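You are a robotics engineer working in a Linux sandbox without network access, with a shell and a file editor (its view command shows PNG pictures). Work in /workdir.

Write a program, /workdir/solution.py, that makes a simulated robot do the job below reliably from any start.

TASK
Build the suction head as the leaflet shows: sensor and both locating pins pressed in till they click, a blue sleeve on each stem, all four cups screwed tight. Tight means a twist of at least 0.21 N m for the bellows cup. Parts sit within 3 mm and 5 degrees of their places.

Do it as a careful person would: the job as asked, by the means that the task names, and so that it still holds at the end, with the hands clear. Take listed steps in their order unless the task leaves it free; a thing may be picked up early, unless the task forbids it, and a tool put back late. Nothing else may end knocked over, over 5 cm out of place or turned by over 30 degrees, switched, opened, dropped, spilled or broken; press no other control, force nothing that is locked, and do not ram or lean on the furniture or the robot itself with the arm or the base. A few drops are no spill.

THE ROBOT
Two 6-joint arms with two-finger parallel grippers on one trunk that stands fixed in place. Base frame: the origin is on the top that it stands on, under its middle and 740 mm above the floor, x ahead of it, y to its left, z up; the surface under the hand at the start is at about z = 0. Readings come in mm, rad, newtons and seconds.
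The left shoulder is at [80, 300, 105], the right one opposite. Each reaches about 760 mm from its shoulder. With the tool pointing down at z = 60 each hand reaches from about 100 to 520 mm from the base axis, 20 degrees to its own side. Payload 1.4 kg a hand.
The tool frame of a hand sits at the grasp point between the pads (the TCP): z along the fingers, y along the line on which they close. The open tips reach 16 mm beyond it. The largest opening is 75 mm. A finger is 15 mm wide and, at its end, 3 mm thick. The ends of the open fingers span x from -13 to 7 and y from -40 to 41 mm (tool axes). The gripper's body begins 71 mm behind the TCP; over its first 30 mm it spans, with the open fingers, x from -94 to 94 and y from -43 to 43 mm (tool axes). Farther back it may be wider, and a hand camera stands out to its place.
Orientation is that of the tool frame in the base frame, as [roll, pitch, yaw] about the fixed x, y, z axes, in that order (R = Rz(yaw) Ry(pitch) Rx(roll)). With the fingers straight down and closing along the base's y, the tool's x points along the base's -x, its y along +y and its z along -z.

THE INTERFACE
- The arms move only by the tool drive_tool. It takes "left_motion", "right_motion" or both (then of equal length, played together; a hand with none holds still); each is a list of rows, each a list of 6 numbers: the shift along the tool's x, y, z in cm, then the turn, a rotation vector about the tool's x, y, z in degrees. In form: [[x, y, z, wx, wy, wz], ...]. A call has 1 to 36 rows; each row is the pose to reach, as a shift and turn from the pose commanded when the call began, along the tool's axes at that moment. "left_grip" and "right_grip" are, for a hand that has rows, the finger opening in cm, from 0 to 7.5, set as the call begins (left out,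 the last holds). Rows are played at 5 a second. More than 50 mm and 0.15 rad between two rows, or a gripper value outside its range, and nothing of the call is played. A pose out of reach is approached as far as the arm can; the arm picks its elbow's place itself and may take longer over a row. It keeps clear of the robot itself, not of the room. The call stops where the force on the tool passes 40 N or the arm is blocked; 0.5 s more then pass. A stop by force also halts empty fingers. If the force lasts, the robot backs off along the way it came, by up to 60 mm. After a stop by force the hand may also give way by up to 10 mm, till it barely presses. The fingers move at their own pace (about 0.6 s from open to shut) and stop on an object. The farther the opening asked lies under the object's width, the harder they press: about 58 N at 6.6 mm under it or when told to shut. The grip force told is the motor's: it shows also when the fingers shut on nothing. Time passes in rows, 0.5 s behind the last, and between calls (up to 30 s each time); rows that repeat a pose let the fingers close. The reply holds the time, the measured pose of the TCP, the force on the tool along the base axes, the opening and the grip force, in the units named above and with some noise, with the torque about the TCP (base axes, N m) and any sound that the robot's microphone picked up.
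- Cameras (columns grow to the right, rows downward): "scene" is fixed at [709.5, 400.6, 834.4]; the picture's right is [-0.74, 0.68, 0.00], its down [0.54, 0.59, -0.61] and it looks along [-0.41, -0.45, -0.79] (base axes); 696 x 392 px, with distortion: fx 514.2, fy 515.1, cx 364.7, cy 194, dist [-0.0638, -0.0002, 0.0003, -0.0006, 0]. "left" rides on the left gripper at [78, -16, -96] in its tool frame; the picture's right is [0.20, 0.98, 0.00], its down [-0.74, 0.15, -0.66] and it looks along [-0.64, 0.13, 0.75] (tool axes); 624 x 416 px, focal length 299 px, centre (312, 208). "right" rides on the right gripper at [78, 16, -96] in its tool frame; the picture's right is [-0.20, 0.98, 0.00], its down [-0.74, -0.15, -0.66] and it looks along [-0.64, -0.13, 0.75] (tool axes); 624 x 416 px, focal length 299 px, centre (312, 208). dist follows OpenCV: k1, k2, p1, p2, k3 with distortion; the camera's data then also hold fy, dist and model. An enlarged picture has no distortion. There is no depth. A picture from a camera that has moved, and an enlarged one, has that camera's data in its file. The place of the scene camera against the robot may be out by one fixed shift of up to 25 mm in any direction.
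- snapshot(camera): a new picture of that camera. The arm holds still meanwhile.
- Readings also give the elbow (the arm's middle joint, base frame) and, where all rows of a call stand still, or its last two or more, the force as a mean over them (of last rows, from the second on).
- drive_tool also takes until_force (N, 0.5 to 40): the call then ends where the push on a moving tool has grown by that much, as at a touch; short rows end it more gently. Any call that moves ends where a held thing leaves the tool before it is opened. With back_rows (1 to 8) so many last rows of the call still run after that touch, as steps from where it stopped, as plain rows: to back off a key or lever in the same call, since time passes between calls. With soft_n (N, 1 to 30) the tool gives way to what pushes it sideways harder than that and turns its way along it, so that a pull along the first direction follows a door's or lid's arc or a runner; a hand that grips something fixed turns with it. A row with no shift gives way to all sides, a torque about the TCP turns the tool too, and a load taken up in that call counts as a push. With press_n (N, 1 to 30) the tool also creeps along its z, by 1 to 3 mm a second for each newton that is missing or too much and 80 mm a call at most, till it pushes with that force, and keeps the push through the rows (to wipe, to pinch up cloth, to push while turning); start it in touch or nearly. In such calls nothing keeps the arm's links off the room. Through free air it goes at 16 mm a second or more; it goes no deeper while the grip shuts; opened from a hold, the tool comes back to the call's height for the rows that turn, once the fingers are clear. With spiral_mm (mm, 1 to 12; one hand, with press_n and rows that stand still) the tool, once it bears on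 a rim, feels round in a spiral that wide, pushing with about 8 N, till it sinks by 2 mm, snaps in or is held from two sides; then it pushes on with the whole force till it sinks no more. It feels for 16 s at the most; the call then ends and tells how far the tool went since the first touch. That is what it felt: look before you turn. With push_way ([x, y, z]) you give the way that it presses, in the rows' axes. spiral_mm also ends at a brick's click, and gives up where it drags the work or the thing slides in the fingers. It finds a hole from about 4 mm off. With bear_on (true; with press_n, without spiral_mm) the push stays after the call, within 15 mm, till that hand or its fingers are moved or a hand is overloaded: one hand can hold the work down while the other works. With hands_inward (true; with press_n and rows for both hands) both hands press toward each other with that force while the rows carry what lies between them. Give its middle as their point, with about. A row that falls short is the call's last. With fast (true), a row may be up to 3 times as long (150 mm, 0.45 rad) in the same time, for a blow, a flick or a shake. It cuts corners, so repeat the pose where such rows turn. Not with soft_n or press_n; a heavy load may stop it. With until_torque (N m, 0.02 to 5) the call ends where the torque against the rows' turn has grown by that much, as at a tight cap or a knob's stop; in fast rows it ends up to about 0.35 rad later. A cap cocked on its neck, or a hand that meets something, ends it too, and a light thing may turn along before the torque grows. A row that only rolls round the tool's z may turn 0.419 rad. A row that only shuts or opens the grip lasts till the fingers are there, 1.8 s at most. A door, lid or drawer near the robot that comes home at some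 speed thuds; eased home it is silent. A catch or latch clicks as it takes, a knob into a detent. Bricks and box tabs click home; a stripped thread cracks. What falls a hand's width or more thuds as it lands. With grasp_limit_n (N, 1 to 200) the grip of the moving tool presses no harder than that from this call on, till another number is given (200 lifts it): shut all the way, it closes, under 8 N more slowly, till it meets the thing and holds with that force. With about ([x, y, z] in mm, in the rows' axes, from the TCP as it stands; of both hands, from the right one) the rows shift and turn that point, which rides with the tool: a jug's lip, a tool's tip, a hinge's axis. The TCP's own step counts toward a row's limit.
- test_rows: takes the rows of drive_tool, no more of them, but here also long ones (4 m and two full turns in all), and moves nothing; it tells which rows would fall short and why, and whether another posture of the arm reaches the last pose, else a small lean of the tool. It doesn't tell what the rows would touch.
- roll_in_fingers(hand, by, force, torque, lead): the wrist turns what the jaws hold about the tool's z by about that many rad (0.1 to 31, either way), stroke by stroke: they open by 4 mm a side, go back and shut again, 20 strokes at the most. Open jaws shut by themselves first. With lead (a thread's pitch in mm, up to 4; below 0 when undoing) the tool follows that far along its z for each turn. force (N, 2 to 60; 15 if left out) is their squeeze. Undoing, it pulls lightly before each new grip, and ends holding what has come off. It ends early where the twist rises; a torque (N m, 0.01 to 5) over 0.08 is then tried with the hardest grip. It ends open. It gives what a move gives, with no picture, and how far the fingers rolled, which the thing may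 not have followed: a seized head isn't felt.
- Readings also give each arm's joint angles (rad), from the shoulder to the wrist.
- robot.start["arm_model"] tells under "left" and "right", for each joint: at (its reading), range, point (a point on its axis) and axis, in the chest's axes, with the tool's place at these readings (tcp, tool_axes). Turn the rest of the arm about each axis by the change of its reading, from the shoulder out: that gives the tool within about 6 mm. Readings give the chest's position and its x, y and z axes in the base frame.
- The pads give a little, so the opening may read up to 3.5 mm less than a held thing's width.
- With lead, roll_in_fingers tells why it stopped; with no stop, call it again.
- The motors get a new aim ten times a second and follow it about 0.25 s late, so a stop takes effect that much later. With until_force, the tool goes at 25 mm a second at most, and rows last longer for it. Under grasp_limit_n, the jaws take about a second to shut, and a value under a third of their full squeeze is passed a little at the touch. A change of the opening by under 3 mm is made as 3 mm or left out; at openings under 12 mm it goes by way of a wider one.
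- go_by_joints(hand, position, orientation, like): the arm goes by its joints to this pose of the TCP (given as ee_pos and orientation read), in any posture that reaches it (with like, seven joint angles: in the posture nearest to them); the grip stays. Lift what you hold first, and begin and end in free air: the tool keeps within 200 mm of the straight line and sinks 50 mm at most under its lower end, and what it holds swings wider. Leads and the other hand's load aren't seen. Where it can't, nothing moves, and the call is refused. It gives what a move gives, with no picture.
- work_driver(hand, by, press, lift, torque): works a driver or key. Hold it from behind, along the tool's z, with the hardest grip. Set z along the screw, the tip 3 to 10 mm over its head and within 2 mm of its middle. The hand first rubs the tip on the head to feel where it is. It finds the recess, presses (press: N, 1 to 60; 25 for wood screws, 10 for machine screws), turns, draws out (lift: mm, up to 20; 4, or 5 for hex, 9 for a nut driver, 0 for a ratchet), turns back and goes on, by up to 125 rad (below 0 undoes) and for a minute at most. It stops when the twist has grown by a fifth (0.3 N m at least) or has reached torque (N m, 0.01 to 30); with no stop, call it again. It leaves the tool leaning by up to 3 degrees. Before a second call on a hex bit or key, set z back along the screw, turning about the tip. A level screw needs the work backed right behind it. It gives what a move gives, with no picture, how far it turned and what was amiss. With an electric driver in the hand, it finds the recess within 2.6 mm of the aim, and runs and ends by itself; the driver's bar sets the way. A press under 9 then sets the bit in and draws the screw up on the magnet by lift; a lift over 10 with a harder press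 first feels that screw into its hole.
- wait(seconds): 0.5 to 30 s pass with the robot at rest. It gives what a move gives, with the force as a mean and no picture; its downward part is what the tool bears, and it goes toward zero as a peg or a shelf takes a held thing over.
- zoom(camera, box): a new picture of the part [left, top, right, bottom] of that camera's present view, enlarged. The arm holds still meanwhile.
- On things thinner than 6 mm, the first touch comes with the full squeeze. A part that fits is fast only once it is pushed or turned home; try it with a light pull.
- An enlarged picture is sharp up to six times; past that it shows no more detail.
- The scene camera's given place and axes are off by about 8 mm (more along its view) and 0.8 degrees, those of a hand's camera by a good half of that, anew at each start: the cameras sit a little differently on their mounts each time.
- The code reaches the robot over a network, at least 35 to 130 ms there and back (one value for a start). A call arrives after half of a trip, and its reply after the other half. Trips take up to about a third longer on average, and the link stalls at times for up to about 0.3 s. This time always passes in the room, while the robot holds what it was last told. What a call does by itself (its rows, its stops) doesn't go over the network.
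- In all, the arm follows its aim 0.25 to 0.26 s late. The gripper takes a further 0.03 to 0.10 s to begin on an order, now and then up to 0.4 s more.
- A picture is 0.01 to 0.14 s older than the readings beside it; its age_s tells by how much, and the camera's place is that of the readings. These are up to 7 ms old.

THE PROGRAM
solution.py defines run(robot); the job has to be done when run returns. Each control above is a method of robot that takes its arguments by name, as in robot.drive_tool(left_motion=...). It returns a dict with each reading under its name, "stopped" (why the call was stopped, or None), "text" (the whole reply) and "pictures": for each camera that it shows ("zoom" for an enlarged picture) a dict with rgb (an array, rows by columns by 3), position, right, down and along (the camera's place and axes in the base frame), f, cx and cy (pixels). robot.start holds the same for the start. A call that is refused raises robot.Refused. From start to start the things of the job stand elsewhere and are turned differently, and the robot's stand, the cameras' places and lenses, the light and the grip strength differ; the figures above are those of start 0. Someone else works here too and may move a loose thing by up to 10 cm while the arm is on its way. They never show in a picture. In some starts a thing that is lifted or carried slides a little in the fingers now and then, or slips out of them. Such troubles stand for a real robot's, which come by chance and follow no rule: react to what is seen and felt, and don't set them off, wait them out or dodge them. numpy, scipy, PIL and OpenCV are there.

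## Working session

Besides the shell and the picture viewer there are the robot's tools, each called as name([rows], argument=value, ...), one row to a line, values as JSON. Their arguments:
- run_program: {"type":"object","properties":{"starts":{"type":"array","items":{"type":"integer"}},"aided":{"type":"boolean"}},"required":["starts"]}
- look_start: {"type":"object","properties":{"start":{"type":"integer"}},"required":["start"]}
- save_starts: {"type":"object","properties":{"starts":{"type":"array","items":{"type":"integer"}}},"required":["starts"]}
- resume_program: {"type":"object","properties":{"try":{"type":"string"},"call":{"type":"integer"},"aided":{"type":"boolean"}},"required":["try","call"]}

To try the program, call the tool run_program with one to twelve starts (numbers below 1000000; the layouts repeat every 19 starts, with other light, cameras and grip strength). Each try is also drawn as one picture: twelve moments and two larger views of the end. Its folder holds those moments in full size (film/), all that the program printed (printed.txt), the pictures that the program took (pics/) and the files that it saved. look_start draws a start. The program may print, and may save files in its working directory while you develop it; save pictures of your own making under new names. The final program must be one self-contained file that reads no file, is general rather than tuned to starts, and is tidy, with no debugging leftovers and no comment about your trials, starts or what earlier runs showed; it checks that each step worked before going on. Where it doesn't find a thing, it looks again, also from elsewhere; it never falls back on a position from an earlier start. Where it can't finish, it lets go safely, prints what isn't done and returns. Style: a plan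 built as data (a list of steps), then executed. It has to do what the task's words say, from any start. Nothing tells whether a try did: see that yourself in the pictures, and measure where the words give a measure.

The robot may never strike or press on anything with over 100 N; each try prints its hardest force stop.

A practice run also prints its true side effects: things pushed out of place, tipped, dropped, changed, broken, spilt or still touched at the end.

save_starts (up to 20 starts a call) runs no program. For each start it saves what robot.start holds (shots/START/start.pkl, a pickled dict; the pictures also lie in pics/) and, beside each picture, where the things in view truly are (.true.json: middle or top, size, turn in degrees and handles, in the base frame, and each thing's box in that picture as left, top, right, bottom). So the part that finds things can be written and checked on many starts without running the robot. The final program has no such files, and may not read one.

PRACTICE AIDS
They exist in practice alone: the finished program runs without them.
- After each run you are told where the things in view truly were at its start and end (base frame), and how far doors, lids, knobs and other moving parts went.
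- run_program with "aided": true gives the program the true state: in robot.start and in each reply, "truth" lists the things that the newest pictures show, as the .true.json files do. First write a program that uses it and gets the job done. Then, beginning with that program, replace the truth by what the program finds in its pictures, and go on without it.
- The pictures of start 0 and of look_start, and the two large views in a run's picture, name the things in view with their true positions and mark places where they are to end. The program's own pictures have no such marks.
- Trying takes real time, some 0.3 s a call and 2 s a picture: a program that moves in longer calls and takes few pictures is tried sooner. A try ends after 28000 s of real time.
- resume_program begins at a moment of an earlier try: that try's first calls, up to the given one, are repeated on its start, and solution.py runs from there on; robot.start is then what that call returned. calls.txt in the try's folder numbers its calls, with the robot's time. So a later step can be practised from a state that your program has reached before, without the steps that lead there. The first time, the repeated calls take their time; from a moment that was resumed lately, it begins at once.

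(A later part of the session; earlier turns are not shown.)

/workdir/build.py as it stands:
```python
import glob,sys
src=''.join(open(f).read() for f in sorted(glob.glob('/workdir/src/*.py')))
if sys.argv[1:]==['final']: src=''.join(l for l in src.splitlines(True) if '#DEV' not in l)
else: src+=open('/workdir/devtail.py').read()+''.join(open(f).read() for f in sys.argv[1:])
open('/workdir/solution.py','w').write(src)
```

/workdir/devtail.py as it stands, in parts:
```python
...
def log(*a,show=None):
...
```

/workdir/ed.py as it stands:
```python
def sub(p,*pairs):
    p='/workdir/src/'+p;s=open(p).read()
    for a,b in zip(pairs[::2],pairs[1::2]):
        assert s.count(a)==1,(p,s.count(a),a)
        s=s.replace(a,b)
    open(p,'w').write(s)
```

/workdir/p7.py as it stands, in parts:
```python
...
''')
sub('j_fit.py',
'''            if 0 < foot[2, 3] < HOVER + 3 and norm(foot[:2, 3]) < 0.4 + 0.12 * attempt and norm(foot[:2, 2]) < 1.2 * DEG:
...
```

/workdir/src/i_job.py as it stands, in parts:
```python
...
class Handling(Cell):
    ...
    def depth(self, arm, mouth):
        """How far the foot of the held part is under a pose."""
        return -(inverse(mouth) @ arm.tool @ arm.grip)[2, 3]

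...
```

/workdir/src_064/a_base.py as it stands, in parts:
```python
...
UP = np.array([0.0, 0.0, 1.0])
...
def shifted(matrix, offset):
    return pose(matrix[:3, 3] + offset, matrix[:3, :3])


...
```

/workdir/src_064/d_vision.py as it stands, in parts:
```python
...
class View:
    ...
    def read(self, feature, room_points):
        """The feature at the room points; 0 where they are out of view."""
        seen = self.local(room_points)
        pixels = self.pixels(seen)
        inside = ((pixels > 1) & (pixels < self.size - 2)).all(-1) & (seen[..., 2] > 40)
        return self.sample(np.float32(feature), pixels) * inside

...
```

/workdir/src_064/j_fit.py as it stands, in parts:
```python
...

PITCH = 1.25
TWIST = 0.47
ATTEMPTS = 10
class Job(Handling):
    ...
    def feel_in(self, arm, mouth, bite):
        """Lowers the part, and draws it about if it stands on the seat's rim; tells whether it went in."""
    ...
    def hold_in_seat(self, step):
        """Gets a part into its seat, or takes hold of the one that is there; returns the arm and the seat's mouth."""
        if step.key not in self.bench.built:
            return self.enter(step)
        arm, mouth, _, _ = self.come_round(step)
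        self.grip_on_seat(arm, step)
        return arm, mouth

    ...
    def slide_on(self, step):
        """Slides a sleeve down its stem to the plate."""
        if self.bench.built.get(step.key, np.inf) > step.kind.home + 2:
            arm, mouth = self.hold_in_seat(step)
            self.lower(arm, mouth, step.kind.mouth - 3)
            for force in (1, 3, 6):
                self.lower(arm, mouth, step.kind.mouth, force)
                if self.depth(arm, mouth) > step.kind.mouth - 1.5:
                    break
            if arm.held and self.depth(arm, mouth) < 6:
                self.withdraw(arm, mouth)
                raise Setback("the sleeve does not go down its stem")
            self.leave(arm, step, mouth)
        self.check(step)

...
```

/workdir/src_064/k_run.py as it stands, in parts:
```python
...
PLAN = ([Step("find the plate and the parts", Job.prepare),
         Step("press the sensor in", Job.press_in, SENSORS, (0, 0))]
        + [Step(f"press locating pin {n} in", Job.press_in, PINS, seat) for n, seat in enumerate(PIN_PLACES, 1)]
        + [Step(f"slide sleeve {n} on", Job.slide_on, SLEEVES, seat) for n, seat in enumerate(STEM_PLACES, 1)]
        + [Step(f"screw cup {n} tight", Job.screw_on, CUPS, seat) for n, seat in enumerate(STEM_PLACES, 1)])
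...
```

```bash
cd /workdir && python - <<'E'
import glob,re,numpy as np
rows=[]
for f in sorted(glob.glob('runs/0[3-6]*/log.txt')):
    L=open(f).read().splitlines()
    for i,l in enumerate(L):
        if 'lowered 27' in l:
            n=[float(x) for x in re.findall(r'-?\d+\.?\d*',l.split('lowered')[1].split(':')[0])]
            rows.append((f.split('/')[1],i,n,L))
d=np.array([r[2][4] for r in rows]);fz=np.array([r[2][9] for r in rows])
print(len(rows),np.percentile(d,[0,5,50,95,100]),np.percentile(fz,[0,50,90,95,99,100]))
for r in rows:
    if r[2][9]>8:
        print(r[0]);
        for l in r[3][r[1]-2:r[1]+2]: print('   ',l[:110])
E
```

```text
278 [-30.66  -28.443 -26.15   -9.26   -8.4  ] [-0.6    0.7   12.93  14.415 15.4   15.9  ]
033_start101
    [268]   foot [ 0.42 -0.4   1.94] [-0.02  0.34]
    [269]   lowered 5.00 1.00 [ 0.21  0.02 -5.95] [-0.06  0.31] [1.6 0.  0.1] 
    [270]   lowered 27 0.00 [-0.71  0.8  -8.5 ] [-0.89 -0.83] [ 2.2 -1.3 13. ] 
    [271]   lowered 30 1 [ -0.02   0.61 -30.02] [-0.98 -0.69] [-0.2 -0.4  4.2] 
033_start212
    [166]   foot [-0.09 -0.37  2.65] [0.06 0.22]
    [167]   lowered 5.00 1.00 [ 0.76 -0.03 -7.91] [-0.22  0.28] [ 0.1 -0.1  0.1] 
    [168]   lowered 27 0.00 [ 0.57  0.62 -9.42] [ 0.06 -1.1 ] [ 1.5 -1.1 12.3] 
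    [169]   lowered 30 1 [  0.07   0.32 -30.53] [ 0.01 -0.41] [ 2.5 -0.9  4.7] 
033_start212
    [206]   foot [ 0.25 -0.28  3.3 ] [-0.03 -0.07]
    [207]   lowered 5.00 1.00 [ 0.43 -0.62 -5.  ] [-0.11  0.09] [ 0.5 -0.4  0.6] 
    [208]   lowered 27 0.00 [ 0.52  0.02 -9.48] [ 0.03 -0.82] [ 0.4  1.  12.2] 
    [209]   lowered 30 1 [ -0.08  -0.25 -30.5 ] [-0.03 -0.07] [0.9 0.  5.2] 
033_start217
    [189]   foot [-0.15  0.4   3.37] [-0. -0.]
    [190]   lowered 5.00 1.00 [-0.83  0.36 -5.95] [0.29 0.16] [0.1 0.3 0.4] 
    [191]   lowered 27 0.00 [-0.34  0.39 -9.58] [-0.02 -0.98] [ 1.2  0.1 15.4] 
    [192]   lowered 30 1 [ -0.04   0.4  -30.45] [ 0.1  -0.69] [1.2 0.1 5.1] 
033_start217
    [225]   foot [-0.3  -0.08  3.05] [-0.07 -0.27]
    [226]   lowered 5.00 1.00 [-0.85  0.98 -3.56] [-0.24 -0.47] [ 0.4 -0.5  1.2] 
    [227]   lowered 27 0.00 [-1.1   0.3  -9.97] [-0.48 -1.42] [ 2.4  0.6 13.3] 
    [228]   lowered 30 1 [ -0.45   0.6  -30.95] [-0.52 -0.6 ] [2.5 0.3 3.4] 
033_start217
    [270]   foot [ 0.31 -0.58  2.62] [-0.06  0.19]
    [271]   lowered 5.00 1.00 [-0.3  -0.22 -6.6 ] [-0.13 -0.06] [ 1.1 -0.2  0.6] 
    [272]   lowered 27 0.00 [-0.32  0.45 -9.36] [-1.02 -1.34] [ 1.  -0.8 12.4] 
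    [273]   lowered 30 1 [  0.39  -0.1  -30.34] [-0.99 -1.14] [2.6 0.4 5.1] 
033_start217
    [310]   foot [ 0.32 -0.    4.23] [-0.06  0.09]
    [311]   lowered 5.00 1.00 [-0.46 -0.5  -5.67] [-0.11  0.24] [ 1.  -0.4 -0.6] 
    [312]   lowered 27 0.00 [-0.64 -0.2  -9.39] [-0.48 -0.47] [ 1.4 -0.5 11.4] 
    [313]   lowered 30 1 [  0.02  -0.73 -30.77] [-0.32 -0.1 ] [-0.4  0.5  2.2] 
033_start255
    [213]   foot [-0.36 -0.24  4.16] [-0.16 -0.14]
    [214]   lowered 5.00 1.00 [-0.6   0.39 -4.45] [-0.13 -0.28] [0.5 0.  0.2] 
    [215]   lowered 27 0.00 [-0.72  0.65 -9.28] [-0.4  -1.35] [ 2.4  1.1 12.5] 
    [216]   lowered 30 1 [ -0.33   0.75 -30.26] [-0.45 -0.82] [ 2.3 -0.2  3.6] 
033_start263
    [180]   foot [ 1.   -0.26  2.13] [0.09 0.52]
    [183]   lowered 5.00 1.00 [-0.06 -0.02 -5.94] [-0.04  0.13] [-0.3  1.3  0.2] 
    [184]   lowered 27 0.00 [-1.24  0.15 -9.2 ] [-0.31 -1.06] [ 2.4  0.7 15.9] 
    [185]   lowered 30 1 [ -1.56   0.37 -30.42] [-0.06 -0.38] [1.2 0.3 3.3] 
033_start263
    [222]   foot [-0.64 -0.33  3.49] [0.23 0.08]
    [223]   lowered 5.00 1.00 [-0.46 -0.21 -7.21] [0.22 0.03] [0.7 0.4 0.2] 
    [224]   lowered 27 0.00 [-0.79  0.04 -9.66] [-0.17 -1.47] [ 0.7 -0.4 11.9] 
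    [225]   lowered 30 1 [ -0.1    0.14 -30.08] [-0.39 -1.59] [-1.3 -0.2  0.8] 
033_start263
    [254]   foot [-0.18  0.23  3.06] [ 0.2  -0.13]
    [255]   lowered 5.00 1.00 [-1.59  0.59 -8.58] [0.67 0.19] [-1.7 -0.3 -0.1] 
    [256]   lowered 27 0.00 [-1.45  1.59 -9.62] [-0.18 -0.83] [ 2.  -0.8 13.9] 
    [257]   lowered 30 1 [ -1.34   0.7  -30.47] [ 0.09 -0.19] [1.  0.2 3.1] 
033_start265
    [247]   foot [-0.38 -0.19  1.83] [ 0.17 -0.3 ]
    [248]   lowered 5.00 1.00 [ 1.01 -0.25 -4.97] [-0.05  0.08] [ 0.5 -0.3  0.1] 
    [249]   lowered 27 0.00 [ 0.63  0.16 -9.17] [-0.57 -0.6 ] [ 1.9 -0.8 15.1] 
    [250]   lowered 30 1 [ -0.01   0.44 -29.75] [ 0.34 -0.29] [ 1.5 -0.5  3. ] 
033_start265
    [291]   foot [ 0.11 -0.38  4.05] [0.01 0.2 ]
    [292]   lowered 5.00 1.00 [ 2.38 -0.36 -7.71] [-0.16 -0.03] [0.3 0.9 0.5] 
    [293]   lowered 27 0.00 [ 2.75 -0.33 -9.35] [-0.82 -1.41] [ 2.  -0.9 13.4] 
    [294]   lowered 30 1 [  2.32  -0.56 -30.09] [-0.37 -1.04] [2.1 0.  5.3] 
033_start271
    [209]   foot [-0.28 -0.61  3.67] [0.02 0.02]
    [210]   lowered 5.00 1.00 [-0.82  0.23 -7.4 ] [0.34 0.47] [1.  0.2 0.1] 
    [211]   lowered 27 0.00 [-0.9   0.42 -9.39] [ 0.04 -0.72] [ 1.3  0.3 14.7] 
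    [212]   lowered 30 1 [ -0.31   0.11 -30.99] [ 0.02 -0.02] [ 0.4 -0.7  4. ] 
033_start271
    [245]   foot [-0.04  0.5   3.91] [0.07 0.07]
    [246]   lowered 5.00 1.00 [-1.46  0.46 -7.22] [-0.04  0.1 ] [2.1 0.7 0.2] 
    [247]   lowered 27 0.00 [-2.    0.51 -9.77] [-0.24 -1.26] [ 1.7  0.8 14. ] 
    [248]   lowered 30 1 [ -1.47   1.08 -30.99] [-0.52 -1.21] [2.7 0.  4.3] 
035_start101
    [252]   foot [ 0.51 -0.1   2.21] [0.12 0.08]
    [253]   lowered 5.00 1.00 [ 0.15 -0.11 -6.44] [0.46 0.47] [0.6 0.6 0.4] 
    [254]   lowered 27 0.00 [ 0.    0.09 -8.4 ] [-0.28 -0.67] [ 0.4  1.9 12. ] 
    [255]   lowered 30 1 [ -0.37   0.16 -29.8 ] [-0.25 -0.1 ] [1.5 0.6 3.7] 
035_start232
    [322]   foot [ 0.77 -0.01  3.52] [ 0.19 -0.06]
    [323]   lowered 5.00 1.00 [ 0.52  0.94 -7.09] [ 0.17 -0.16] [0.4 0.7 0.7] 
    [324]   lowered 27 0.00 [  0.28   0.87 -10.  ] [-0.51 -1.42] [-0.2  0.  15.8] 
    [325]   lowered 30 1 [ -0.41   0.8  -30.55] [-0.32 -0.82] [0.5 0.  5.6] 
035_start255
    [239]   foot [ 0.38 -0.64  2.77] [-0.06 -0.  ]
    [240]   lowered 5.00 1.00 [-0.46  0.35 -4.75] [ 0.02 -0.15] [0.4 0.3 0.2] 
    [241]   lowered 27 0.00 [-0.37  0.74 -9.65] [-0.21 -1.05] [ 1.2  0.5 12.8] 
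    [242]   lowered 30 1 [  0.21   0.53 -30.93] [-0.27 -0.33] [1.7 0.3 3.7] 
035_start255
    [272]   foot [-0.23 -0.03  3.  ] [0.08 0.06]
    [273]   lowered 5.00 1.00 [-0.16  0.69 -5.51] [ 0.01 -0.02] [ 0.9 -0.3  0.7] 
    [274]   lowered 27 0.00 [ 0.03  1.17 -9.41] [-0.82 -0.98] [ 2.2 -0.8 13. ] 
    [275]   lowered 30 1 [  0.5    0.59 -30.49] [-0.82 -0.45] [2.8 0.  5.5] 
035_start400
    [369]   foot [ 1.16 -0.99  2.48] [-0.07  0.04]
    [372]   lowered 5.00 1.00 [-0.59  0.26 -5.46] [0.2  0.31] [0.2 0.1 1.1] 
    [373]   lowered 27 0.00 [-0.76  0.76 -9.11] [-0.09 -1.16] [ 1.2 -1.  14.4] 
    [374]   lowered 30 1 [ -0.06   0.63 -30.44] [-0.14 -0.52] [ 1.1 -0.8  3.5] 
035_start402
    [236]   foot [ 0.09 -0.    2.95] [-0.11  0.08]
    [237]   lowered 5.00 1.00 [-0.6   0.02 -6.13] [-0.11  0.08] [1.7 0.1 1.3] 
    [238]   lowered 27 0.00 [ 0.29  0.78 -9.66] [ 0.25 -1.1 ] [ 1.4 -0.3 10. ] 
    [239]   lowered 30 1 [ 0.33  0.72 -9.92] [ 0.32 -2.18] [ 0.4  2.4 13.2] 
035_start403
    [235]   foot [0.04 0.23 2.68] [0.21 0.19]
    [236]   lowered 5.00 1.00 [-0.89  0.47 -5.87] [0.08 0.08] [-0.1 -0.6 -0.2] 
    [237]   lowered 27 0.00 [-1.59  0.34 -9.85] [-0.75 -0.81] [ 1.8 -0.5 15.4] 
    [238]   lowered 30 1 [ -1.38   1.1  -30.32] [-0.82 -0.74] [ 0.  -1.6  2.3] 
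035_start404
    [294]   foot [-0.2  -0.18  2.65] [-0.15 -0.07]
    [295]   lowered 5.00 1.00 [ 0.1  -0.73 -8.48] [0.27 0.38] [ 1.8 -0.3  0.3] 
    [296]   lowered 27 0.00 [ 0.02  0.68 -9.25] [ 1.47 -1.21] [-0.8 -3.8  8.5] 
    [297]   lowered 30 1 [ 0.4  0.4 -9.9] [ 2.47 -2.9 ] [-1.7 -4.2  9.3] 
035_start408
    [249]   foot [-0.73  0.4   4.13] [-0.15 -0.26]
    [250]   lowered 5.00 1.00 [-1.02  0.74 -5.07] [-0.21 -0.15] [-1.  -0.3  0.4] 
    [251]   lowered 27 0.00 [ -1.06   0.76 -10.3 ] [-0.76 -1.11] [ 1.9  0.4 14.6] 
    [252]   lowered 30 1 [ -0.47   0.9  -31.06] [-0.91 -0.25] [1.7 0.2 2.7] 
035_start408
    [325]   foot [ 0.12 -0.6   2.67] [-0.25  0.43]
    [326]   lowered 5.00 1.00 [ 0.7  -0.04 -5.84] [-0.09  0.44] [0.  0.1 1. ] 
    [327]   lowered 27 0.00 [ 0.69  0.12 -9.  ] [-0.96 -0.55] [ 1.3  1.3 12.4] 
    [328]   lowered 30 1 [  0.58   0.49 -30.33] [-0.27  0.06] [3.1 0.8 4.8] 
036_start0
    [284]   foot [ 0.21 -0.35  3.11] [-0.08 -0.08]
    [285]   lowered 5.00 1.00 [ 0.91  0.3  -7.86] [ 0.23 -0.14] [ 0.1 -0.2  0. ] 
    [286]   lowered 27 0.00 [ 0.45 -0.68 -9.56] [-0.52  2.19] [ 3.1 -5.1  8.2] 
    [287]   lowered 30 1 [  0.11  -0.72 -10.24] [-1.31  4.99] [ 1.  -7.  10.9] 
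036_start1
    [111]   foot [0.72 0.14 2.88] [-0.28  0.3 ]
    [112]   lowered 5.00 1.00 [-0.39  1.14 -7.46] [-0.04  0.14] [0.6 0.6 0.7] 
    [113]   lowered 27 0.00 [-0.33  1.39 -8.83] [ 0.35 -1.47] [ 1.8  0.4 14.8] 
    [114]   lowered 30 1 [ -0.51   0.59 -30.59] [ 0.08 -0.83] [2.2 0.3 6.2] 
036_start11
    [88]   foot [-0.02 -0.49  3.6 ] [-0.12 -0.25]
    [89]   lowered 5.00 1.00 [-0.07 -0.16 -7.1 ] [0.07 0.03] [ 0.  -0.7  0.9] 
    [90]   lowered 27 0.00 [-0.78  0.44 -9.84] [-0.39 -1.29] [ 1.7  0.7 14.3] 
    [91]   lowered 30 1 [ -0.46  -0.48 -30.54] [-0.46 -0.35] [2.2 0.6 4.3] 
036_start7
    [129]   foot [-0.17  0.17  2.09] [0.24 0.06]
    [130]   lowered 5.00 1.00 [-0.99  0.82 -5.26] [ 0.2  -0.11] [0.3 0.6 0.1] 
    [131]   lowered 27 0.00 [-1.82  0.21 -9.67] [ 0.07 -1.19] [ 1.5  0.  12.8] 
    [132]   lowered 30 1 [ -0.74   0.12 -30.53] [-0.32 -0.97] [2.5 0.5 3.8] 
036_start9
    [140]   foot [-0.2   0.02  2.96] [-0.04  0.02]
    [141]   lowered 5.00 1.00 [ 0.05  0.46 -5.85] [ 0.12 -0.08] [0.9 0.6 0.5] 
    [142]   lowered 27 0.00 [-0.13  0.9  -9.58] [-0.29 -1.69] [ 1.3  0.6 11.6] 
    [143]   lowered 30 1 [ -0.07   0.64 -30.36] [-0.46 -1.65] [1.  1.1 2.2] 
036_start9
    [213]   foot [ 0.27 -0.52  0.63] [-0.04  0.15]
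    [214]   lowered 5.00 1.00 [-0.66 -0.67 -4.39] [0.11 0.33] [-0.7  0.  -0.9] 
    [215]   lowered 27 0.00 [-1.01  0.35 -9.2 ] [-0.72 -0.84] [ 0.5 -1.1 11. ] 
    [216]   lowered 30 1 [ -0.34   0.29 -30.12] [-0.48 -0.38] [2.3 0.3 4.5] 
037_start409
    [232]   foot [ 0.35 -0.38  4.85] [0.08 0.09]
    [233]   lowered 5.00 1.00 [-0.64  0.7  -7.04] [ 0.08 -0.13] [ 1.6  0.3 -0.2] 
    [234]   lowered 27 0.00 [-0.82  1.19 -9.36] [-0.2  -1.22] [ 1.2  0.8 12.6] 
    [235]   lowered 30 1 [ -0.22   0.63 -30.62] [-0.2  -0.53] [0.7 0.  4.2] 
037_start410
    [239]   foot [-0.22 -0.08  2.81] [ 0.02 -0.01]
    [240]   lowered 5.00 1.00 [-0.34  0.6  -6.83] [-0.01 -0.24] [1.2 0.3 0. ] 
    [241]   lowered 27 0.00 [ -0.48   0.5  -10.13] [-0.31 -1.34] [ 1.8  1.5 12.6] 
    [242]   lowered 30 1 [ -0.59   0.45 -30.76] [-0.33 -0.91] [1.9 0.3 3.7] 
037_start410
    [284]   foot [-0.12 -1.01  0.48] [0.15 0.37]
    [287]   lowered 5.00 1.00 [-0.04  0.46 -7.21] [-0.17 -0.23] [ 0.2 -0.1  0.5] 
    [288]   lowered 27 0.00 [  0.04   0.32 -10.07] [-0.82 -1.1 ] [ 1.1  0.  13.8] 
    [289]   lowered 30 1 [  0.3   -0.3  -30.71] [-0.7  -0.54] [2.1 0.1 4.1] 
037_start410
    [318]   foot [-0.07  0.04  3.36] [0.06 0.3 ]
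    [319]   lowered 5.00 1.00 [ 0.5   0.47 -6.45] [0.01 0.2 ] [ 2.2 -0.6  1.4] 
    [320]   lowered 27 0.00 [-0.07  1.06 -9.74] [-0.64 -0.8 ] [-0.3 -1.9 11.6] 
    [321]   lowered 30 1 [ -0.06   1.11 -10.08] [-1.21 -1.53] [ 0.2 -2.2 13.1] 
037_start411
    [186]   foot [ 1.19 -0.14  1.85] [-0.29  0.12]
    [189]   lowered 5.00 1.00 [-0.27 -0.27 -8.07] [0.17 0.17] [-0.3  0.   1.2] 
    [190]   lowered 27 0.00 [-0.7  -0.43 -8.93] [ 0.68 -0.94] [ 1.5  1.5 14.2] 
    [191]   lowered 30 1 [ -0.34  -0.24 -30.17] [ 0.19 -0.72] [2.  0.2 4.2] 
037_start413
    [310]   foot [-0.34 -0.14  5.37] [-0.02 -0.09]
    [311]   lowered 5.00 1.00 [-0.95 -0.45 -7.37] [0.2  0.16] [-0.6  0.3  0.4] 
    [312]   lowered 27 0.00 [-1.05  0.18 -8.99] [ 0.72 -1.07] [ 0.7 -2.9  9. ] 
    [313]   lowered 30 1 [ -0.44   0.64 -30.03] [ 0.62 -0.68] [ 0.  -1.5  2. ] 
037_start414
    [295]   foot [0.29 0.07 3.01] [ 0.25 -0.21]
    [296]   lowered 5.00 1.00 [-0.54 -0.63 -5.7 ] [ 0.24 -0.05] [2.7 0.3 0.8] 
    [297]   lowered 27 0.00 [-0.52  0.04 -9.41] [-0.58 -1.25] [ 0.7 -1.2 10.3] 
    [298]   lowered 30 1 [  0.02  -0.11 -30.11] [-0.56 -1.12] [ 1.3 -0.9  4. ] 
037_start416
    [292]   foot [-0.47 -0.34  1.47] [0.14 0.32]
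    [293]   lowered 5.00 1.00 [-0.86 -0.43 -4.82] [0.18 0.21] [0.7 0.9 0.7] 
    [294]   lowered 27 0.00 [ 0.01  0.12 -9.66] [-0.03 -0.97] [ 1.1  2.1 10.5] 
    [295]   lowered 30 1 [  0.32  -0.16 -30.91] [-0.35 -0.64] [ 1.4 -0.9  3. ] 
037_start417
    [360]   foot [-0.28 -0.34  3.33] [0.29 0.19]
    [361]   lowered 5.00 1.00 [-0.14 -0.21 -8.19] [0.03 0.18] [-0.7  0.1 -1.1] 
    [362]   lowered 27 0.00 [-0.09  0.79 -9.6 ] [-0.77 -1.48] [ 1.3 -0.1 12.3] 
    [363]   lowered 30 1 [  0.07   0.74 -30.43] [-0.35 -1.09] [ 2.4 -0.8  5.1] 
037_start419
    [211]   foot [ 0.4  -0.29  3.45] [-0.19  0.02]
    [212]   lowered 5.00 1.00 [-0.56 -0.46 -7.25] [-0.13  0.04] [1.2 0.3 1.2] 
    [213]   lowered 27 0.00 [-1.   -0.19 -9.3 ] [ 0.25 -1.34] [ 1.4  0.  14.5] 
    [214]   lowered 30 1 [ -0.19  -0.05 -30.48] [ 0.17 -1.54] [-0.9 -0.3  2.3] 
038_start422
    [369]   foot [-0.7   0.7   3.38] [0.07 0.07]
    [370]   lowered 5.00 1.00 [-1.21  1.69 -6.92] [0.1  0.03] [ 1.1 -1.8  0. ] 
    [371]   lowered 27 0.00 [-1.34  2.39 -9.42] [-1.  -0.5] [ 0.9 -2.3 12.4] 
    [372]   lowered 30 1 [ -1.68   1.7  -30.26] [-0.67 -0.08] [-0.6  0.2  2.5] 
038_start423
    [270]   foot [0.53 0.21 3.33] [ 0.02 -0.16]
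    [271]   lowered 5.00 1.00 [ 0.2   0.43 -5.67] [-0.12 -0.26] [ 1.1  0.3 -0.4] 
    [272]   lowered 27 0.00 [-0.4   0.73 -9.51] [-0.71 -1.1 ] [ 2.5 -0.4 12.6] 
    [273]   lowered 30 1 [  0.03   0.9  -30.72] [-0.74 -0.94] [ 1.2 -0.5  2.9] 
038_start423
    [307]   foot [ 0.09 -0.16  3.  ] [-0.18 -0.  ]
    [308]   lowered 5.00 1.00 [-0.35 -0.53 -7.53] [0.03 0.22] [ 1.4 -0.4  0.6] 
    [309]   lowered 27 0.00 [-0.29  0.12 -8.67] [ 1.07 -1.45] [ 0.7 -5.   9.9] 
    [310]   lowered 30 1 [-0.17  0.16 -9.12] [ 1.47 -3.26] [-1.3 -4.8 11.2] 
038_start425
    [182]   foot [-0.17 -0.44  3.32] [0.15 0.16]
    [183]   lowered 5.00 1.00 [ 0.07 -0.29 -6.43] [0.15 0.33] [0.  0.5 0.4] 
    [184]   lowered 27 0.00 [ 0.13  0.06 -9.94] [-0.1  -0.75] [ 1.2  1.8 15.1] 
    [185]   lowered 30 1 [  0.3   -0.02 -30.45] [ 0.03 -0.13] [1.2 0.6 4.1] 
038_start425
    [222]   foot [-0.23  0.16  3.18] [0.2  0.16]
    [223]   lowered 5.00 1.00 [-1.15  0.53 -7.83] [0.18 0.16] [ 0.6 -1.5  0. ] 
    [224]   lowered 27 0.00 [ -1.31   0.9  -10.09] [-0.06 -1.14] [ 0.9  0.9 11.8] 
    [225]   lowered 30 1 [ -0.83   0.62 -30.7 ] [-0.27 -0.71] [ 1.5 -0.3  2.9] 
038_start426
    [249]   foot [-0.09  0.02  2.6 ] [0.76 0.61]
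    [250]   lowered 5.00 1.00 [-0.11  0.62 -6.51] [0.68 0.52] [ 0.1 -0.4  0.7] 
    [251]   lowered 27 0.00 [-0.25  1.2  -9.26] [-0.25 -0.57] [ 0.7  0.1 12.9] 
    [252]   lowered 30 1 [  0.38   0.77 -29.42] [-0.26 -0.05] [-0.5 -0.1  1.3] 
038_start426
    [290]   lowered 5.00 1.00 [ 0.28 -0.87 -2.49] [-0.17 -0.23] [ 0.  -0.7  0.4] 
    [291]   lowered 8.00 1.00 [-0.26 -0.77 -7.19] [-0.24  0.02] [ 0.  -0.4  0.8] 
    [292]   lowered 27 0.00 [-0.91  0.64 -9.61] [-1.03 -1.1 ] [-0.3 -1.3 10.8] 
    [293]   lowered 30 1 [ -0.92   0.67 -10.  ] [-1.53 -1.73] [-0.7 -1.4 13.8] 
038_start427
    [216]   foot [ 0.11 -0.78  2.75] [-0.02 -0.19]
    [217]   lowered 5.00 1.00 [-0.78 -0.28 -5.67] [-0.02 -0.2 ] [0.  0.3 0.7] 
    [218]   lowered 27 0.00 [-1.17  0.68 -9.45] [-0.22 -1.22] [ 2.4  1.4 12.9] 
    [219]   lowered 30 1 [ -0.73   0.43 -30.46] [-0.08 -0.42] [1.3 0.5 5.4] 
038_start428
    [280]   foot [-0.03  0.43  2.28] [ 0.39 -0.12]
    [281]   lowered 5.00 1.00 [ 0.41  0.78 -3.99] [ 0.44 -0.4 ] [ 1.7 -0.1  1.1] 
    [282]   lowered 27 0.00 [  0.51   0.86 -10.  ] [-0.5  -1.33] [ 2.9  1.1 11.9] 
    [283]   lowered 30 1 [  1.17   1.2  -30.41] [-0.59 -1.17] [0.6 0.5 1.4] 
038_start428
    [321]   foot [ 0.19 -0.56  2.57] [-0.01  0.09]
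    [322]   lowered 5.00 1.00 [ 0.35 -0.03 -5.92] [-0.12 -0.12] [ 1.6 -0.9  0.1] 
    [323]   lowered 27 0.00 [ 0.2   0.36 -9.72] [-0.72 -1.21] [ 0.3 -1.5 10. ] 
    [324]   lowered 30 1 [  0.14   0.57 -10.51] [-1.44 -2.41] [-0.6 -2.7 12.3] 
038_start429
    [279]   foot [ 0.32 -1.47  2.81] [0.01 0.44]
    [282]   lowered 5.00 1.00 [-0.18  1.08 -7.52] [0.08 0.21] [-0.2 -0.6 -0.6] 
    [283]   lowered 27 0.00 [-0.03  0.85 -9.67] [-0.35 -1.23] [ 2.7  1.2 15. ] 
    [284]   lowered 30 1 [  0.41   0.3  -30.65] [-0.43 -0.98] [2.2 1.5 5.7] 
038_start429
    [317]   foot [0.09 0.09 3.9 ] [-0.07 -0.14]
    [318]   lowered 5.00 1.00 [-1.09  1.68 -8.19] [-0.02 -0.15] [1.2 0.4 0.1] 
    [319]   lowered 27 0.00 [-1.24  1.83 -9.88] [-1.06 -1.03] [ 0.4 -0.5 13.5] 
    [320]   lowered 30 1 [ -0.89   1.87 -31.  ] [-0.93 -0.12] [1.4 0.6 4.7] 
038_start432
    [271]   foot [ 0.66 -0.01  2.64] [-0.1  -0.08]
    [272]   lowered 5.00 1.00 [-0.5   0.63 -6.16] [-0.1  -0.08] [ 1.5 -0.7 -0.3] 
    [273]   lowered 27 0.00 [-0.94  0.79 -9.26] [-1.09 -1.19] [ 2.2 -0.8 12.5] 
    [274]   lowered 30 1 [ -0.5    0.87 -30.41] [-0.76 -0.56] [ 2.8 -1.2  4.3] 
066_start413
    [85]   foot [-0.03 -0.69  2.34] [-0.29  0.04]
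    [86]   lowered 5.00 1.00 [-0.42 -0.33 -6.67] [-0.1   0.26] [-2.  -1.3 -0.3] : thud
    [87]   lowered 27 0.00 [-0.38  0.44 -9.28] [-0.32 -0.87] [ 1.8  0.7 14.5] : thud
    [88]   lowered 30 1 [  0.1    0.43 -30.61] [-0.19 -0.36] [2.4 1.5 3. ] : thud
066_start426
    [146]   foot [ 2.2  -0.95  0.97] [-0.33  0.31]
    [149]   lowered 5.00 1.00 [-0.34 -0.48 -6.99] [-0.09 -0.16] [ 2.7  1.5 -0.7] 
    [150]   lowered 27 0.00 [-0.74 -0.17 -9.53] [-0.29 -1.24] [ 1.5 -0.1 12. ] 
    [151]   lowered 30 1 [ -0.44   0.14 -30.72] [-0.17 -0.74] [2.9 0.8 4.3] 
066_start426
    [192]   foot [ 0.76 -0.95  3.83] [-0.03 -0.1 ]
    [195]   lowered 5.00 1.00 [-0.36 -0.63 -6.55] [0.31 0.29] [0.2 0.2 0. ] 
    [196]   lowered 27 0.00 [-0.45 -0.27 -9.24] [-0.66 -0.84] [ 1.9 -0.8 13.5] 
    [197]   lowered 30 1 [ -0.32   0.5  -30.21] [-0.42 -0.46] [ 2.6 -0.5  4.8] 
066_start472
    [201]   foot [0.04 0.19 4.13] [-0.03 -0.08]
    [202]   lowered 5.00 1.00 [-0.72  0.56 -5.86] [ 0.06 -0.14] [0.5 0.5 0.8] 
    [203]   lowered 27 0.00 [-0.58  0.58 -9.35] [-0.97 -1.31] [ 1.6 -0.6 13.4] 
    [204]   lowered 30 1 [  0.08   0.36 -30.12] [-0.77 -0.9 ] [2.4 0.3 5.4] 
066_start484
    [142]   foot [0.18 0.44 3.53] [-0.29 -0.31]
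    [143]   lowered 5.00 1.00 [ 0.05  0.67 -4.7 ] [-0.18 -0.35] [0.8 0.3 0. ] 
    [144]   lowered 27 0.00 [-0.49  0.69 -9.77] [-0.5  -1.53] [ 2.1  0.4 11.2] 
    [145]   lowered 30 1 [  0.15   1.04 -30.66] [-0.61 -1.04] [ 0.7 -0.4  3.4] 
066_start484
    [186]   foot [ 2.15 -1.29  3.14] [-0.42 -0.2 ]
    [189]   lowered 5.00 1.00 [ 0.06  0.71 -8.06] [0.39 0.37] [ 0.4 -0.5  0.8] 
    [190]   lowered 27 0.00 [-0.15  1.25 -9.28] [-0.68 -0.84] [ 2.9 -0.1 14.5] 
    [191]   lowered 30 1 [ -0.01   0.69 -30.09] [-0.43 -0.38] [ 2.  -0.1  4.5] 
066_start491
    [192]   foot [-0.39 -0.43  3.05] [-0.01  0.02]
    [193]   lowered 5.00 1.00 [-0.54  0.15 -8.07] [-0.17 -0.  ] [ 1.  -0.7  0.1] 
    [194]   lowered 27 0.00 [ -0.23   0.81 -10.26] [-1.27 -1.33] [ 1.5 -1.1 14. ] 
    [195]   lowered 30 1 [  0.07   0.76 -30.93] [-1.14 -0.94] [ 2.1 -0.4  5.5] 
068_start500
    [243]   foot [-0.04 -0.69  3.36] [-0.07 -0.29]
    [244]   lowered 5.00 1.00 [-0.89  0.01 -7.72] [0.06 0.05] [ 0.  -0.8  0.2] 
    [245]   lowered 27 0.00 [-1.17  0.47 -9.38] [-0.35 -0.74] [ 2.   1.  14.7] 
    [246]   lowered 30 1 [ -0.51   0.48 -30.94] [-0.27  0.12] [1.8 1.2 3.4] 
```

```bash
cd /workdir && python - <<'E'
import ed
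ed.sub('j_fit.py',
'''        """Slides a sleeve down its stem to the plate."""
        if self.bench.built.get(step.key, np.inf) > step.kind.home + 2:
            arm, mouth = self.hold_in_seat(step)
''',
'''        """Slides a sleeve down its stem to the plate, feeling its way past the end of the thread."""
        if self.bench.built.get(step.key, np.inf) > step.kind.home + 2:
            arm, mouth = self.hold_in_seat(step)
            ledge = shifted(mouth, -THREAD * UP)
            for _ in range(2):
                if self.depth(arm, ledge) < step.kind.bite:
                    log('  ledge')  #DEV
                    self.feel_in(arm, ledge, step.kind.bite)
''',
'''PITCH = 1.25
''','''PITCH, THREAD = 1.25, 8.0
''')
E
cat > dv12.py <<'E'
del PLAN[1:4]
del PLAN[5:]
E
python build.py dv12.py dv.py; grep -n "def shifted" -A3 src/a_base.py
```

```text
65:def shifted(matrix, offset):
66-    return pose(matrix[:3, 3] + offset, matrix[:3, :3])
67-
68-
```

run_program(starts=[217,263,410,428,426,500])

```text
start 217: the program ran to its end; ended at 318 s after 212 calls; force stops 0; side effects: none; picture: runs/069_start217/film.png
truly, at the start (base frame, mm): spacer sleeve middle [251.0, -24.0, 11.0], turned -82.0 degrees; spacer sleeve middle [319.0, -12.0, 11.0], turned -61.0 degrees; spacer sleeve middle [376.0, -442.0, 11.0], turned -26.0 degrees; spacer sleeve middle [398.0, -361.0, 11.0], turned -8.0 degrees; bellows cup middle [127.0, -66.0, 19.0], turned -119.0 degrees; bellows cup middle [158.0, -196.0, 19.0], turned -109.0 degrees; bellows cup middle [425.0, -483.0, 19.0], turned -104.0 degrees; bellows cup middle [570.0, -387.0, 19.0], turned -152.0 degrees; locating pin middle [487.0, -178.0, 37.0], turned -151.0 degrees; locating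 pin middle [540.0, -274.0, 37.0], turned -151.0 degrees; part sensor middle [513.0, -226.0, 36.0], turned -151.0 degrees; leaflet middle [560.0, 0.0, 133.0], turned -46.0 degrees
truly, at the end (base frame, mm): spacer sleeve middle [336.0, -119.0, 69.0], turned -128.0 degrees; spacer sleeve middle [382.0, -266.0, 69.0], turned -154.0 degrees; spacer sleeve middle [432.0, -214.0, 69.0], turned 13.0 degrees; spacer sleeve middle [286.0, -169.0, 69.0], turned 43.0 degrees; bellows cup middle [127.0, -66.0, 19.0], turned -119.0 degrees; bellows cup middle [158.0, -196.0, 19.0], turned -109.0 degrees; bellows cup middle [425.0, -483.0, 19.0], turned -104.0 degrees; bellows cup middle [570.0, -387.0, 19.0], turned -152.0 degrees; locating pin middle [487.0, -178.0, 37.0], turned -151.0 degrees; locating pin middle [540.0, -274.0, 37.0], turned -151.0 degrees; part sensor middle [513.0, -226.0, 36.0], turned -151.0 degrees; leaflet middle [560.0, 0.0, 133.0], turned -46.0 degrees; pin holder middle [513.0, -226.0, 10.0], turned -61.0 degrees
! slid [-0.61 -0.15 -5.89] [-0.24 -0.72] 0.82 0.88 #46
The sleeve has slid by 6 mm in the fingers.
The suction head is built.
cpu 64 calls 212

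start 263: the program ran to its end; ended at 311 s after 188 calls; force stops 0; side effects: none; picture: runs/069_start263/film.png
truly, at the start (base frame, mm): spacer sleeve middle [218.0, -185.0, 11.0], turned -41.0 degrees; spacer sleeve middle [156.0, -136.0, 11.0], turned -82.0 degrees; spacer sleeve middle [329.0, -302.0, 11.0], turned -56.0 degrees; spacer sleeve middle [368.0, -341.0, 11.0], turned -34.0 degrees; bellows cup middle [71.0, -103.0, 19.0], turned -111.0 degrees; bellows cup middle [169.0, 20.0, 19.0], turned -126.0 degrees; bellows cup middle [425.0, -510.0, 19.0], turned -168.0 degrees; bellows cup middle [509.0, -383.0, 19.0], turned -165.0 degrees; locating pin middle [553.0, -318.0, 37.0], turned -132.0 degrees; locating pin middle [635.0, -391.0, 37.0], turned -132.0 degrees; part sensor middle [594.0, -354.0, 36.0], turned -132.0 degrees; leaflet middle [456.0, -16.0, 133.0], turned -57.0 degrees
truly, at the end (base frame, mm): spacer sleeve middle [432.0, -215.0, 69.0], turned 95.0 degrees; spacer sleeve middle [381.0, -265.0, 69.0], turned 64.0 degrees; bellows cup middle [71.0, -103.0, 19.0], turned -111.0 degrees; bellows cup middle [169.0, 20.0, 19.0], turned -126.0 degrees; bellows cup middle [425.0, -510.0, 19.0], turned -168.0 degrees; bellows cup middle [509.0, -383.0, 19.0], turned -165.0 degrees; locating pin middle [553.0, -318.0, 37.0], turned -132.0 degrees; locating pin middle [635.0, -391.0, 37.0], turned -132.0 degrees; part sensor middle [594.0, -354.0, 36.0], turned -132.0 degrees; leaflet middle [456.0, -16.0, 133.0], turned -57.0 degrees; pin holder middle [594.0, -354.0, 10.0], turned -42.0 degrees
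! slid [-0.26 -0.1  -3.56] [ 0.42 -0.45] 0.92 0.92 #41
The sleeve has slid by 4 mm in the fingers.
The suction head is built.
cpu 54 calls 188

start 410: the program ran to its end; ended at 316 s after 192 calls; force stops 0; side effects: none; picture: runs/069_start410/film.png
truly, at the start (base frame, mm): spacer sleeve middle [149.0, -120.0, 11.0], turned -73.0 degrees; spacer sleeve middle [307.0, -35.0, 11.0], turned -55.0 degrees; spacer sleeve middle [302.0, -394.0, 11.0], turned -73.0 degrees; spacer sleeve middle [342.0, -326.0, 11.0], turned -33.0 degrees; bellows cup middle [49.0, -129.0, 19.0], turned -123.0 degrees; bellows cup middle [114.0, -9.0, 19.0], turned -171.0 degrees; bellows cup middle [359.0, -447.0, 19.0], turned -147.0 degrees; bellows cup middle [530.0, -407.0, 19.0], turned -152.0 degrees; locating pin middle [489.0, -251.0, 37.0], turned -129.0 degrees; locating pin middle [574.0, -320.0, 37.0], turned -129.0 degrees; part sensor middle [531.0, -286.0, 36.0], turned -129.0 degrees; leaflet middle [558.0, -62.0, 133.0], turned -42.0 degrees
truly, at the end (base frame, mm): spacer sleeve middle [286.0, -169.0, 69.0], turned -88.0 degrees; spacer sleeve middle [433.0, -215.0, 69.0], turned 66.0 degrees; spacer sleeve middle [337.0, -119.0, 69.0], turned -51.0 degrees; spacer sleeve middle [382.0, -266.0, 69.0], turned 74.0 degrees; bellows cup middle [49.0, -129.0, 19.0], turned -123.0 degrees; bellows cup middle [114.0, -9.0, 19.0], turned -171.0 degrees; bellows cup middle [359.0, -447.0, 19.0], turned -147.0 degrees; bellows cup middle [530.0, -407.0, 19.0], turned -152.0 degrees; locating pin middle [489.0, -251.0, 37.0], turned -129.0 degrees; locating pin middle [574.0, -320.0, 37.0], turned -129.0 degrees; part sensor middle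 [531.0, -286.0, 36.0], turned -129.0 degrees; pin holder middle [531.0, -286.0, 10.0], turned -39.0 degrees
The suction head is built.
cpu 44 calls 192

start 428: the program ran to its end; ended at 329 s after 198 calls; force stops 0; side effects: none; picture: runs/069_start428/film.png
truly, at the start (base frame, mm): spacer sleeve middle [165.0, -223.0, 11.0], turned -25.0 degrees; spacer sleeve middle [251.0, -133.0, 11.0], turned -75.0 degrees; spacer sleeve middle [312.0, -317.0, 11.0], turned -71.0 degrees; spacer sleeve middle [430.0, -352.0, 11.0], turned -41.0 degrees; bellows cup middle [136.0, -69.0, 19.0], turned -113.0 degrees; bellows cup middle [69.0, -83.0, 19.0], turned -149.0 degrees; bellows cup middle [508.0, -450.0, 19.0], turned -113.0 degrees; bellows cup middle [572.0, -415.0, 19.0], turned -135.0 degrees; locating pin middle [509.0, -213.0, 37.0], turned -148.0 degrees; locating pin middle [567.0, -306.0, 37.0], turned -148.0 degrees; part sensor middle [538.0, -259.0, 36.0], turned -148.0 degrees; leaflet middle [535.0, 23.0, 133.0], turned -45.0 degrees
truly, at the end (base frame, mm): spacer sleeve middle [336.0, -118.0, 69.0], turned 1.0 degrees; spacer sleeve middle [433.0, -215.0, 69.0], turned 22.0 degrees; spacer sleeve middle [285.0, -169.0, 69.0], turned 20.0 degrees; spacer sleeve middle [381.0, -266.0, 69.0], turned -105.0 degrees; bellows cup middle [136.0, -69.0, 19.0], turned -113.0 degrees; bellows cup middle [69.0, -83.0, 19.0], turned -149.0 degrees; bellows cup middle [508.0, -450.0, 19.0], turned -113.0 degrees; bellows cup middle [572.0, -415.0, 19.0], turned -135.0 degrees; locating pin middle [509.0, -213.0, 37.0], turned -148.0 degrees; locating pin middle [567.0, -306.0, 37.0], turned -148.0 degrees; part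 sensor middle [538.0, -259.0, 36.0], turned -148.0 degrees; leaflet middle [535.0, 23.0, 133.0], turned -45.0 degrees; pin holder middle [538.0, -259.0, 10.0], turned -58.0 degrees
SETBACK sleeve (-68, -36) the sleeve is no longer under the fingers
Trying again to slide sleeve 1 on: the sleeve is no longer under the fingers.
The suction head is built.
cpu 44 calls 198

start 426: the program ran to its end; ended at 279 s after 191 calls; force stops 0; side effects: none; picture: runs/069_start426/film.png
truly, at the start (base frame, mm): spacer sleeve middle [251.0, -24.0, 11.0], turned -82.0 degrees; spacer sleeve middle [319.0, -12.0, 11.0], turned -61.0 degrees; spacer sleeve middle [376.0, -442.0, 11.0], turned -26.0 degrees; spacer sleeve middle [398.0, -361.0, 11.0], turned -8.0 degrees; bellows cup middle [127.0, -66.0, 19.0], turned -119.0 degrees; bellows cup middle [158.0, -196.0, 19.0], turned -109.0 degrees; bellows cup middle [425.0, -483.0, 19.0], turned -104.0 degrees; bellows cup middle [570.0, -387.0, 19.0], turned -152.0 degrees; locating pin middle [487.0, -178.0, 37.0], turned -151.0 degrees; locating pin middle [540.0, -274.0, 37.0], turned -151.0 degrees; part sensor middle [513.0, -226.0, 36.0], turned -151.0 degrees; leaflet middle [560.0, 0.0, 133.0], turned -46.0 degrees
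truly, at the end (base frame, mm): spacer sleeve middle [336.0, -118.0, 69.0], turned -128.0 degrees; spacer sleeve middle [382.0, -265.0, 69.0], turned -155.0 degrees; spacer sleeve middle [432.0, -215.0, 69.0], turned 40.0 degrees; spacer sleeve middle [285.0, -170.0, 69.0], turned 43.0 degrees; bellows cup middle [127.0, -66.0, 19.0], turned -119.0 degrees; bellows cup middle [158.0, -196.0, 19.0], turned -109.0 degrees; bellows cup middle [425.0, -483.0, 19.0], turned -104.0 degrees; bellows cup middle [570.0, -387.0, 19.0], turned -152.0 degrees; locating pin middle [487.0, -178.0, 37.0], turned -151.0 degrees; locating pin middle [540.0, -274.0, 37.0], turned -151.0 degrees; part sensor middle [513.0, -226.0, 36.0], turned -151.0 degrees; leaflet middle [560.0, 0.0, 133.0], turned -46.0 degrees; pin holder middle [513.0, -226.0, 10.0], turned -61.0 degrees
The suction head is built.
cpu 38 calls 191

start 500: the program ran to its end; ended at 462 s after 289 calls; force stops 0; side effects: none; picture: runs/069_start500/film.png
truly, at the start (base frame, mm): spacer sleeve middle [273.0, -99.0, 11.0], turned -34.0 degrees; spacer sleeve middle [360.0, -63.0, 11.0], turned -21.0 degrees; spacer sleeve middle [377.0, -381.0, 11.0], turned -45.0 degrees; spacer sleeve middle [445.0, -405.0, 11.0], turned -19.0 degrees; bellows cup middle [231.0, 4.0, 19.0], turned -97.0 degrees; bellows cup middle [463.0, -456.0, 19.0], turned -140.0 degrees; bellows cup middle [525.0, -422.0, 19.0], turned -144.0 degrees; locating pin middle [520.0, -202.0, 37.0], turned -134.0 degrees; locating pin middle [599.0, -279.0, 37.0], turned -134.0 degrees; part sensor middle [559.0, -241.0, 36.0], turned -134.0 degrees; pin holder middle [559.0, -241.0, 10.0], turned -44.0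 degrees; leaflet middle [503.0, 33.0, 133.0], turned -47.0 degrees
truly, at the end (base frame, mm): spacer sleeve middle [433.0, -215.0, 69.0], turned 166.0 degrees; spacer sleeve middle [382.0, -266.0, 69.0], turned -114.0 degrees; spacer sleeve middle [286.0, -170.0, 69.0], turned 15.0 degrees; spacer sleeve middle [336.0, -119.0, 69.0], turned -10.0 degrees; bellows cup middle [231.0, 4.0, 19.0], turned -97.0 degrees; bellows cup middle [463.0, -456.0, 19.0], turned -140.0 degrees; bellows cup middle [525.0, -422.0, 19.0], turned -144.0 degrees; locating pin middle [520.0, -202.0, 37.0], turned -134.0 degrees; locating pin middle [599.0, -279.0, 37.0], turned -134.0 degrees; part sensor middle [559.0, -241.0, 36.0], turned -134.0 degrees; leaflet middle [503.0, 33.0, 133.0], turned -47.0 degrees
! slid [-2.13 -0.1   0.08] [0.08 0.48] 0.87 0.88 #87
! other grasp -14 heading 73 slant 18 cost 10.69
The suction head is built.
cpu 123 calls 289
```

```bash
cd /workdir && cat > q39.py <<'E'
import glob,re,sys
tot=0
for f in sorted(glob.glob(f'runs/{sys.argv[1]}*/log.txt')):
    L=open(f).read().splitlines();on=False;s=[]
    for l in L:
        if '  ledge' in l: on=True;s.append('|')
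        elif on and 'lowered' in l:
            n=[float(x) for x in re.findall(r'-?\d+\.?\d*',l.split('lowered')[1].split(':')[0])]
            s.append(f'{n[0]:.0f}:({n[2]:.1f},{n[3]:.1f},{n[4]:.1f}) {n[9]:.0f}N')
        elif on:
            tot+=1
            if len(s)>4: print(f.split('/')[1],' '.join(s))
            on=False;s=[]
print(tot)
E
python q39.py 069
```

```text
069_start217 | 5:(1.3,-2.1,-0.8) 6N 5:(-1.3,0.8,-3.4) 1N 27:(0.8,-0.8,-30.2) 2N 30:(0.8,-0.8,-30.2) 0N
069_start410 | 5:(-0.3,0.0,-0.8) 8N 5:(3.8,-0.8,-4.0) 0N 27:(2.0,-0.7,-28.0) 0N 30:(1.2,-0.2,-30.5) 4N
069_start410 | 5:(0.2,-0.6,-0.8) 8N 5:(-1.1,0.9,-0.7) 5N 5:(0.7,-2.8,-0.4) 2N 5:(0.9,0.9,-3.6) 0N 27:(0.8,-0.2,-28.0) 1N 30:(1.2,-0.7,-30.5) 4N
069_start410 | 5:(-0.7,-0.1,-0.9) 6N 5:(3.1,-1.4,-3.8) -0N 27:(2.0,-1.4,-28.0) -0N 30:(1.5,-1.3,-30.6) 3N
069_start426 | 5:(-0.0,0.1,-0.7) 5N 5:(1.6,-2.2,-0.4) 1N 5:(0.3,1.5,-5.1) 0N 27:(0.1,0.8,-28.1) 0N 30:(-0.0,0.7,-30.4) 2N
069_start428 | 5:(-0.7,0.2,-1.2) 5N 5:(1.9,-1.6,-1.0) 3N 5:(-0.9,1.1,-0.9) 5N 5:(0.2,-1.9,-0.5) 2N | 5:(-0.2,-0.8,-1.0) 5N 5:(-0.3,1.3,-0.9) 2N 5:(-1.4,-1.6,-1.1) 1N 5:(2.8,-0.6,-6.0) 1N 27:(0.5,-0.4,-28.3) 1N 30:(0.8,-0.8,-30.8) 4N
069_start500 | 5:(-0.5,-0.1,-1.0) 6N 5:(1.9,-0.3,-0.8) 5N 5:(-1.2,0.1,-0.8) 5N 5:(2.2,-2.2,-2.0) 0N 8:(1.5,-0.6,-9.3) 0N 27:(1.1,-0.1,-27.9) 1N 30:(0.9,0.3,-30.0) 2N
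069_start500 | 5:(-0.0,0.2,-0.9) 6N 5:(1.8,-1.9,-0.5) 2N 5:(-0.3,1.6,-4.4) 1N 27:(-0.4,0.3,-30.0) 0N 30:(-0.2,0.4,-30.4) 3N
069_start500 | 5:(-0.1,0.0,-0.3) 6N 5:(3.0,-1.3,-7.6) 1N 27:(2.0,-1.3,-28.6) -0N 30:(1.8,-1.0,-29.8) 4N
24
```

```bash
cd /workdir && python build.py final && python lint.py; cp solution.py final_070.py
```

```text
undefined []
unused ['run']
unknown attrs []
lines 2468 long 0
```

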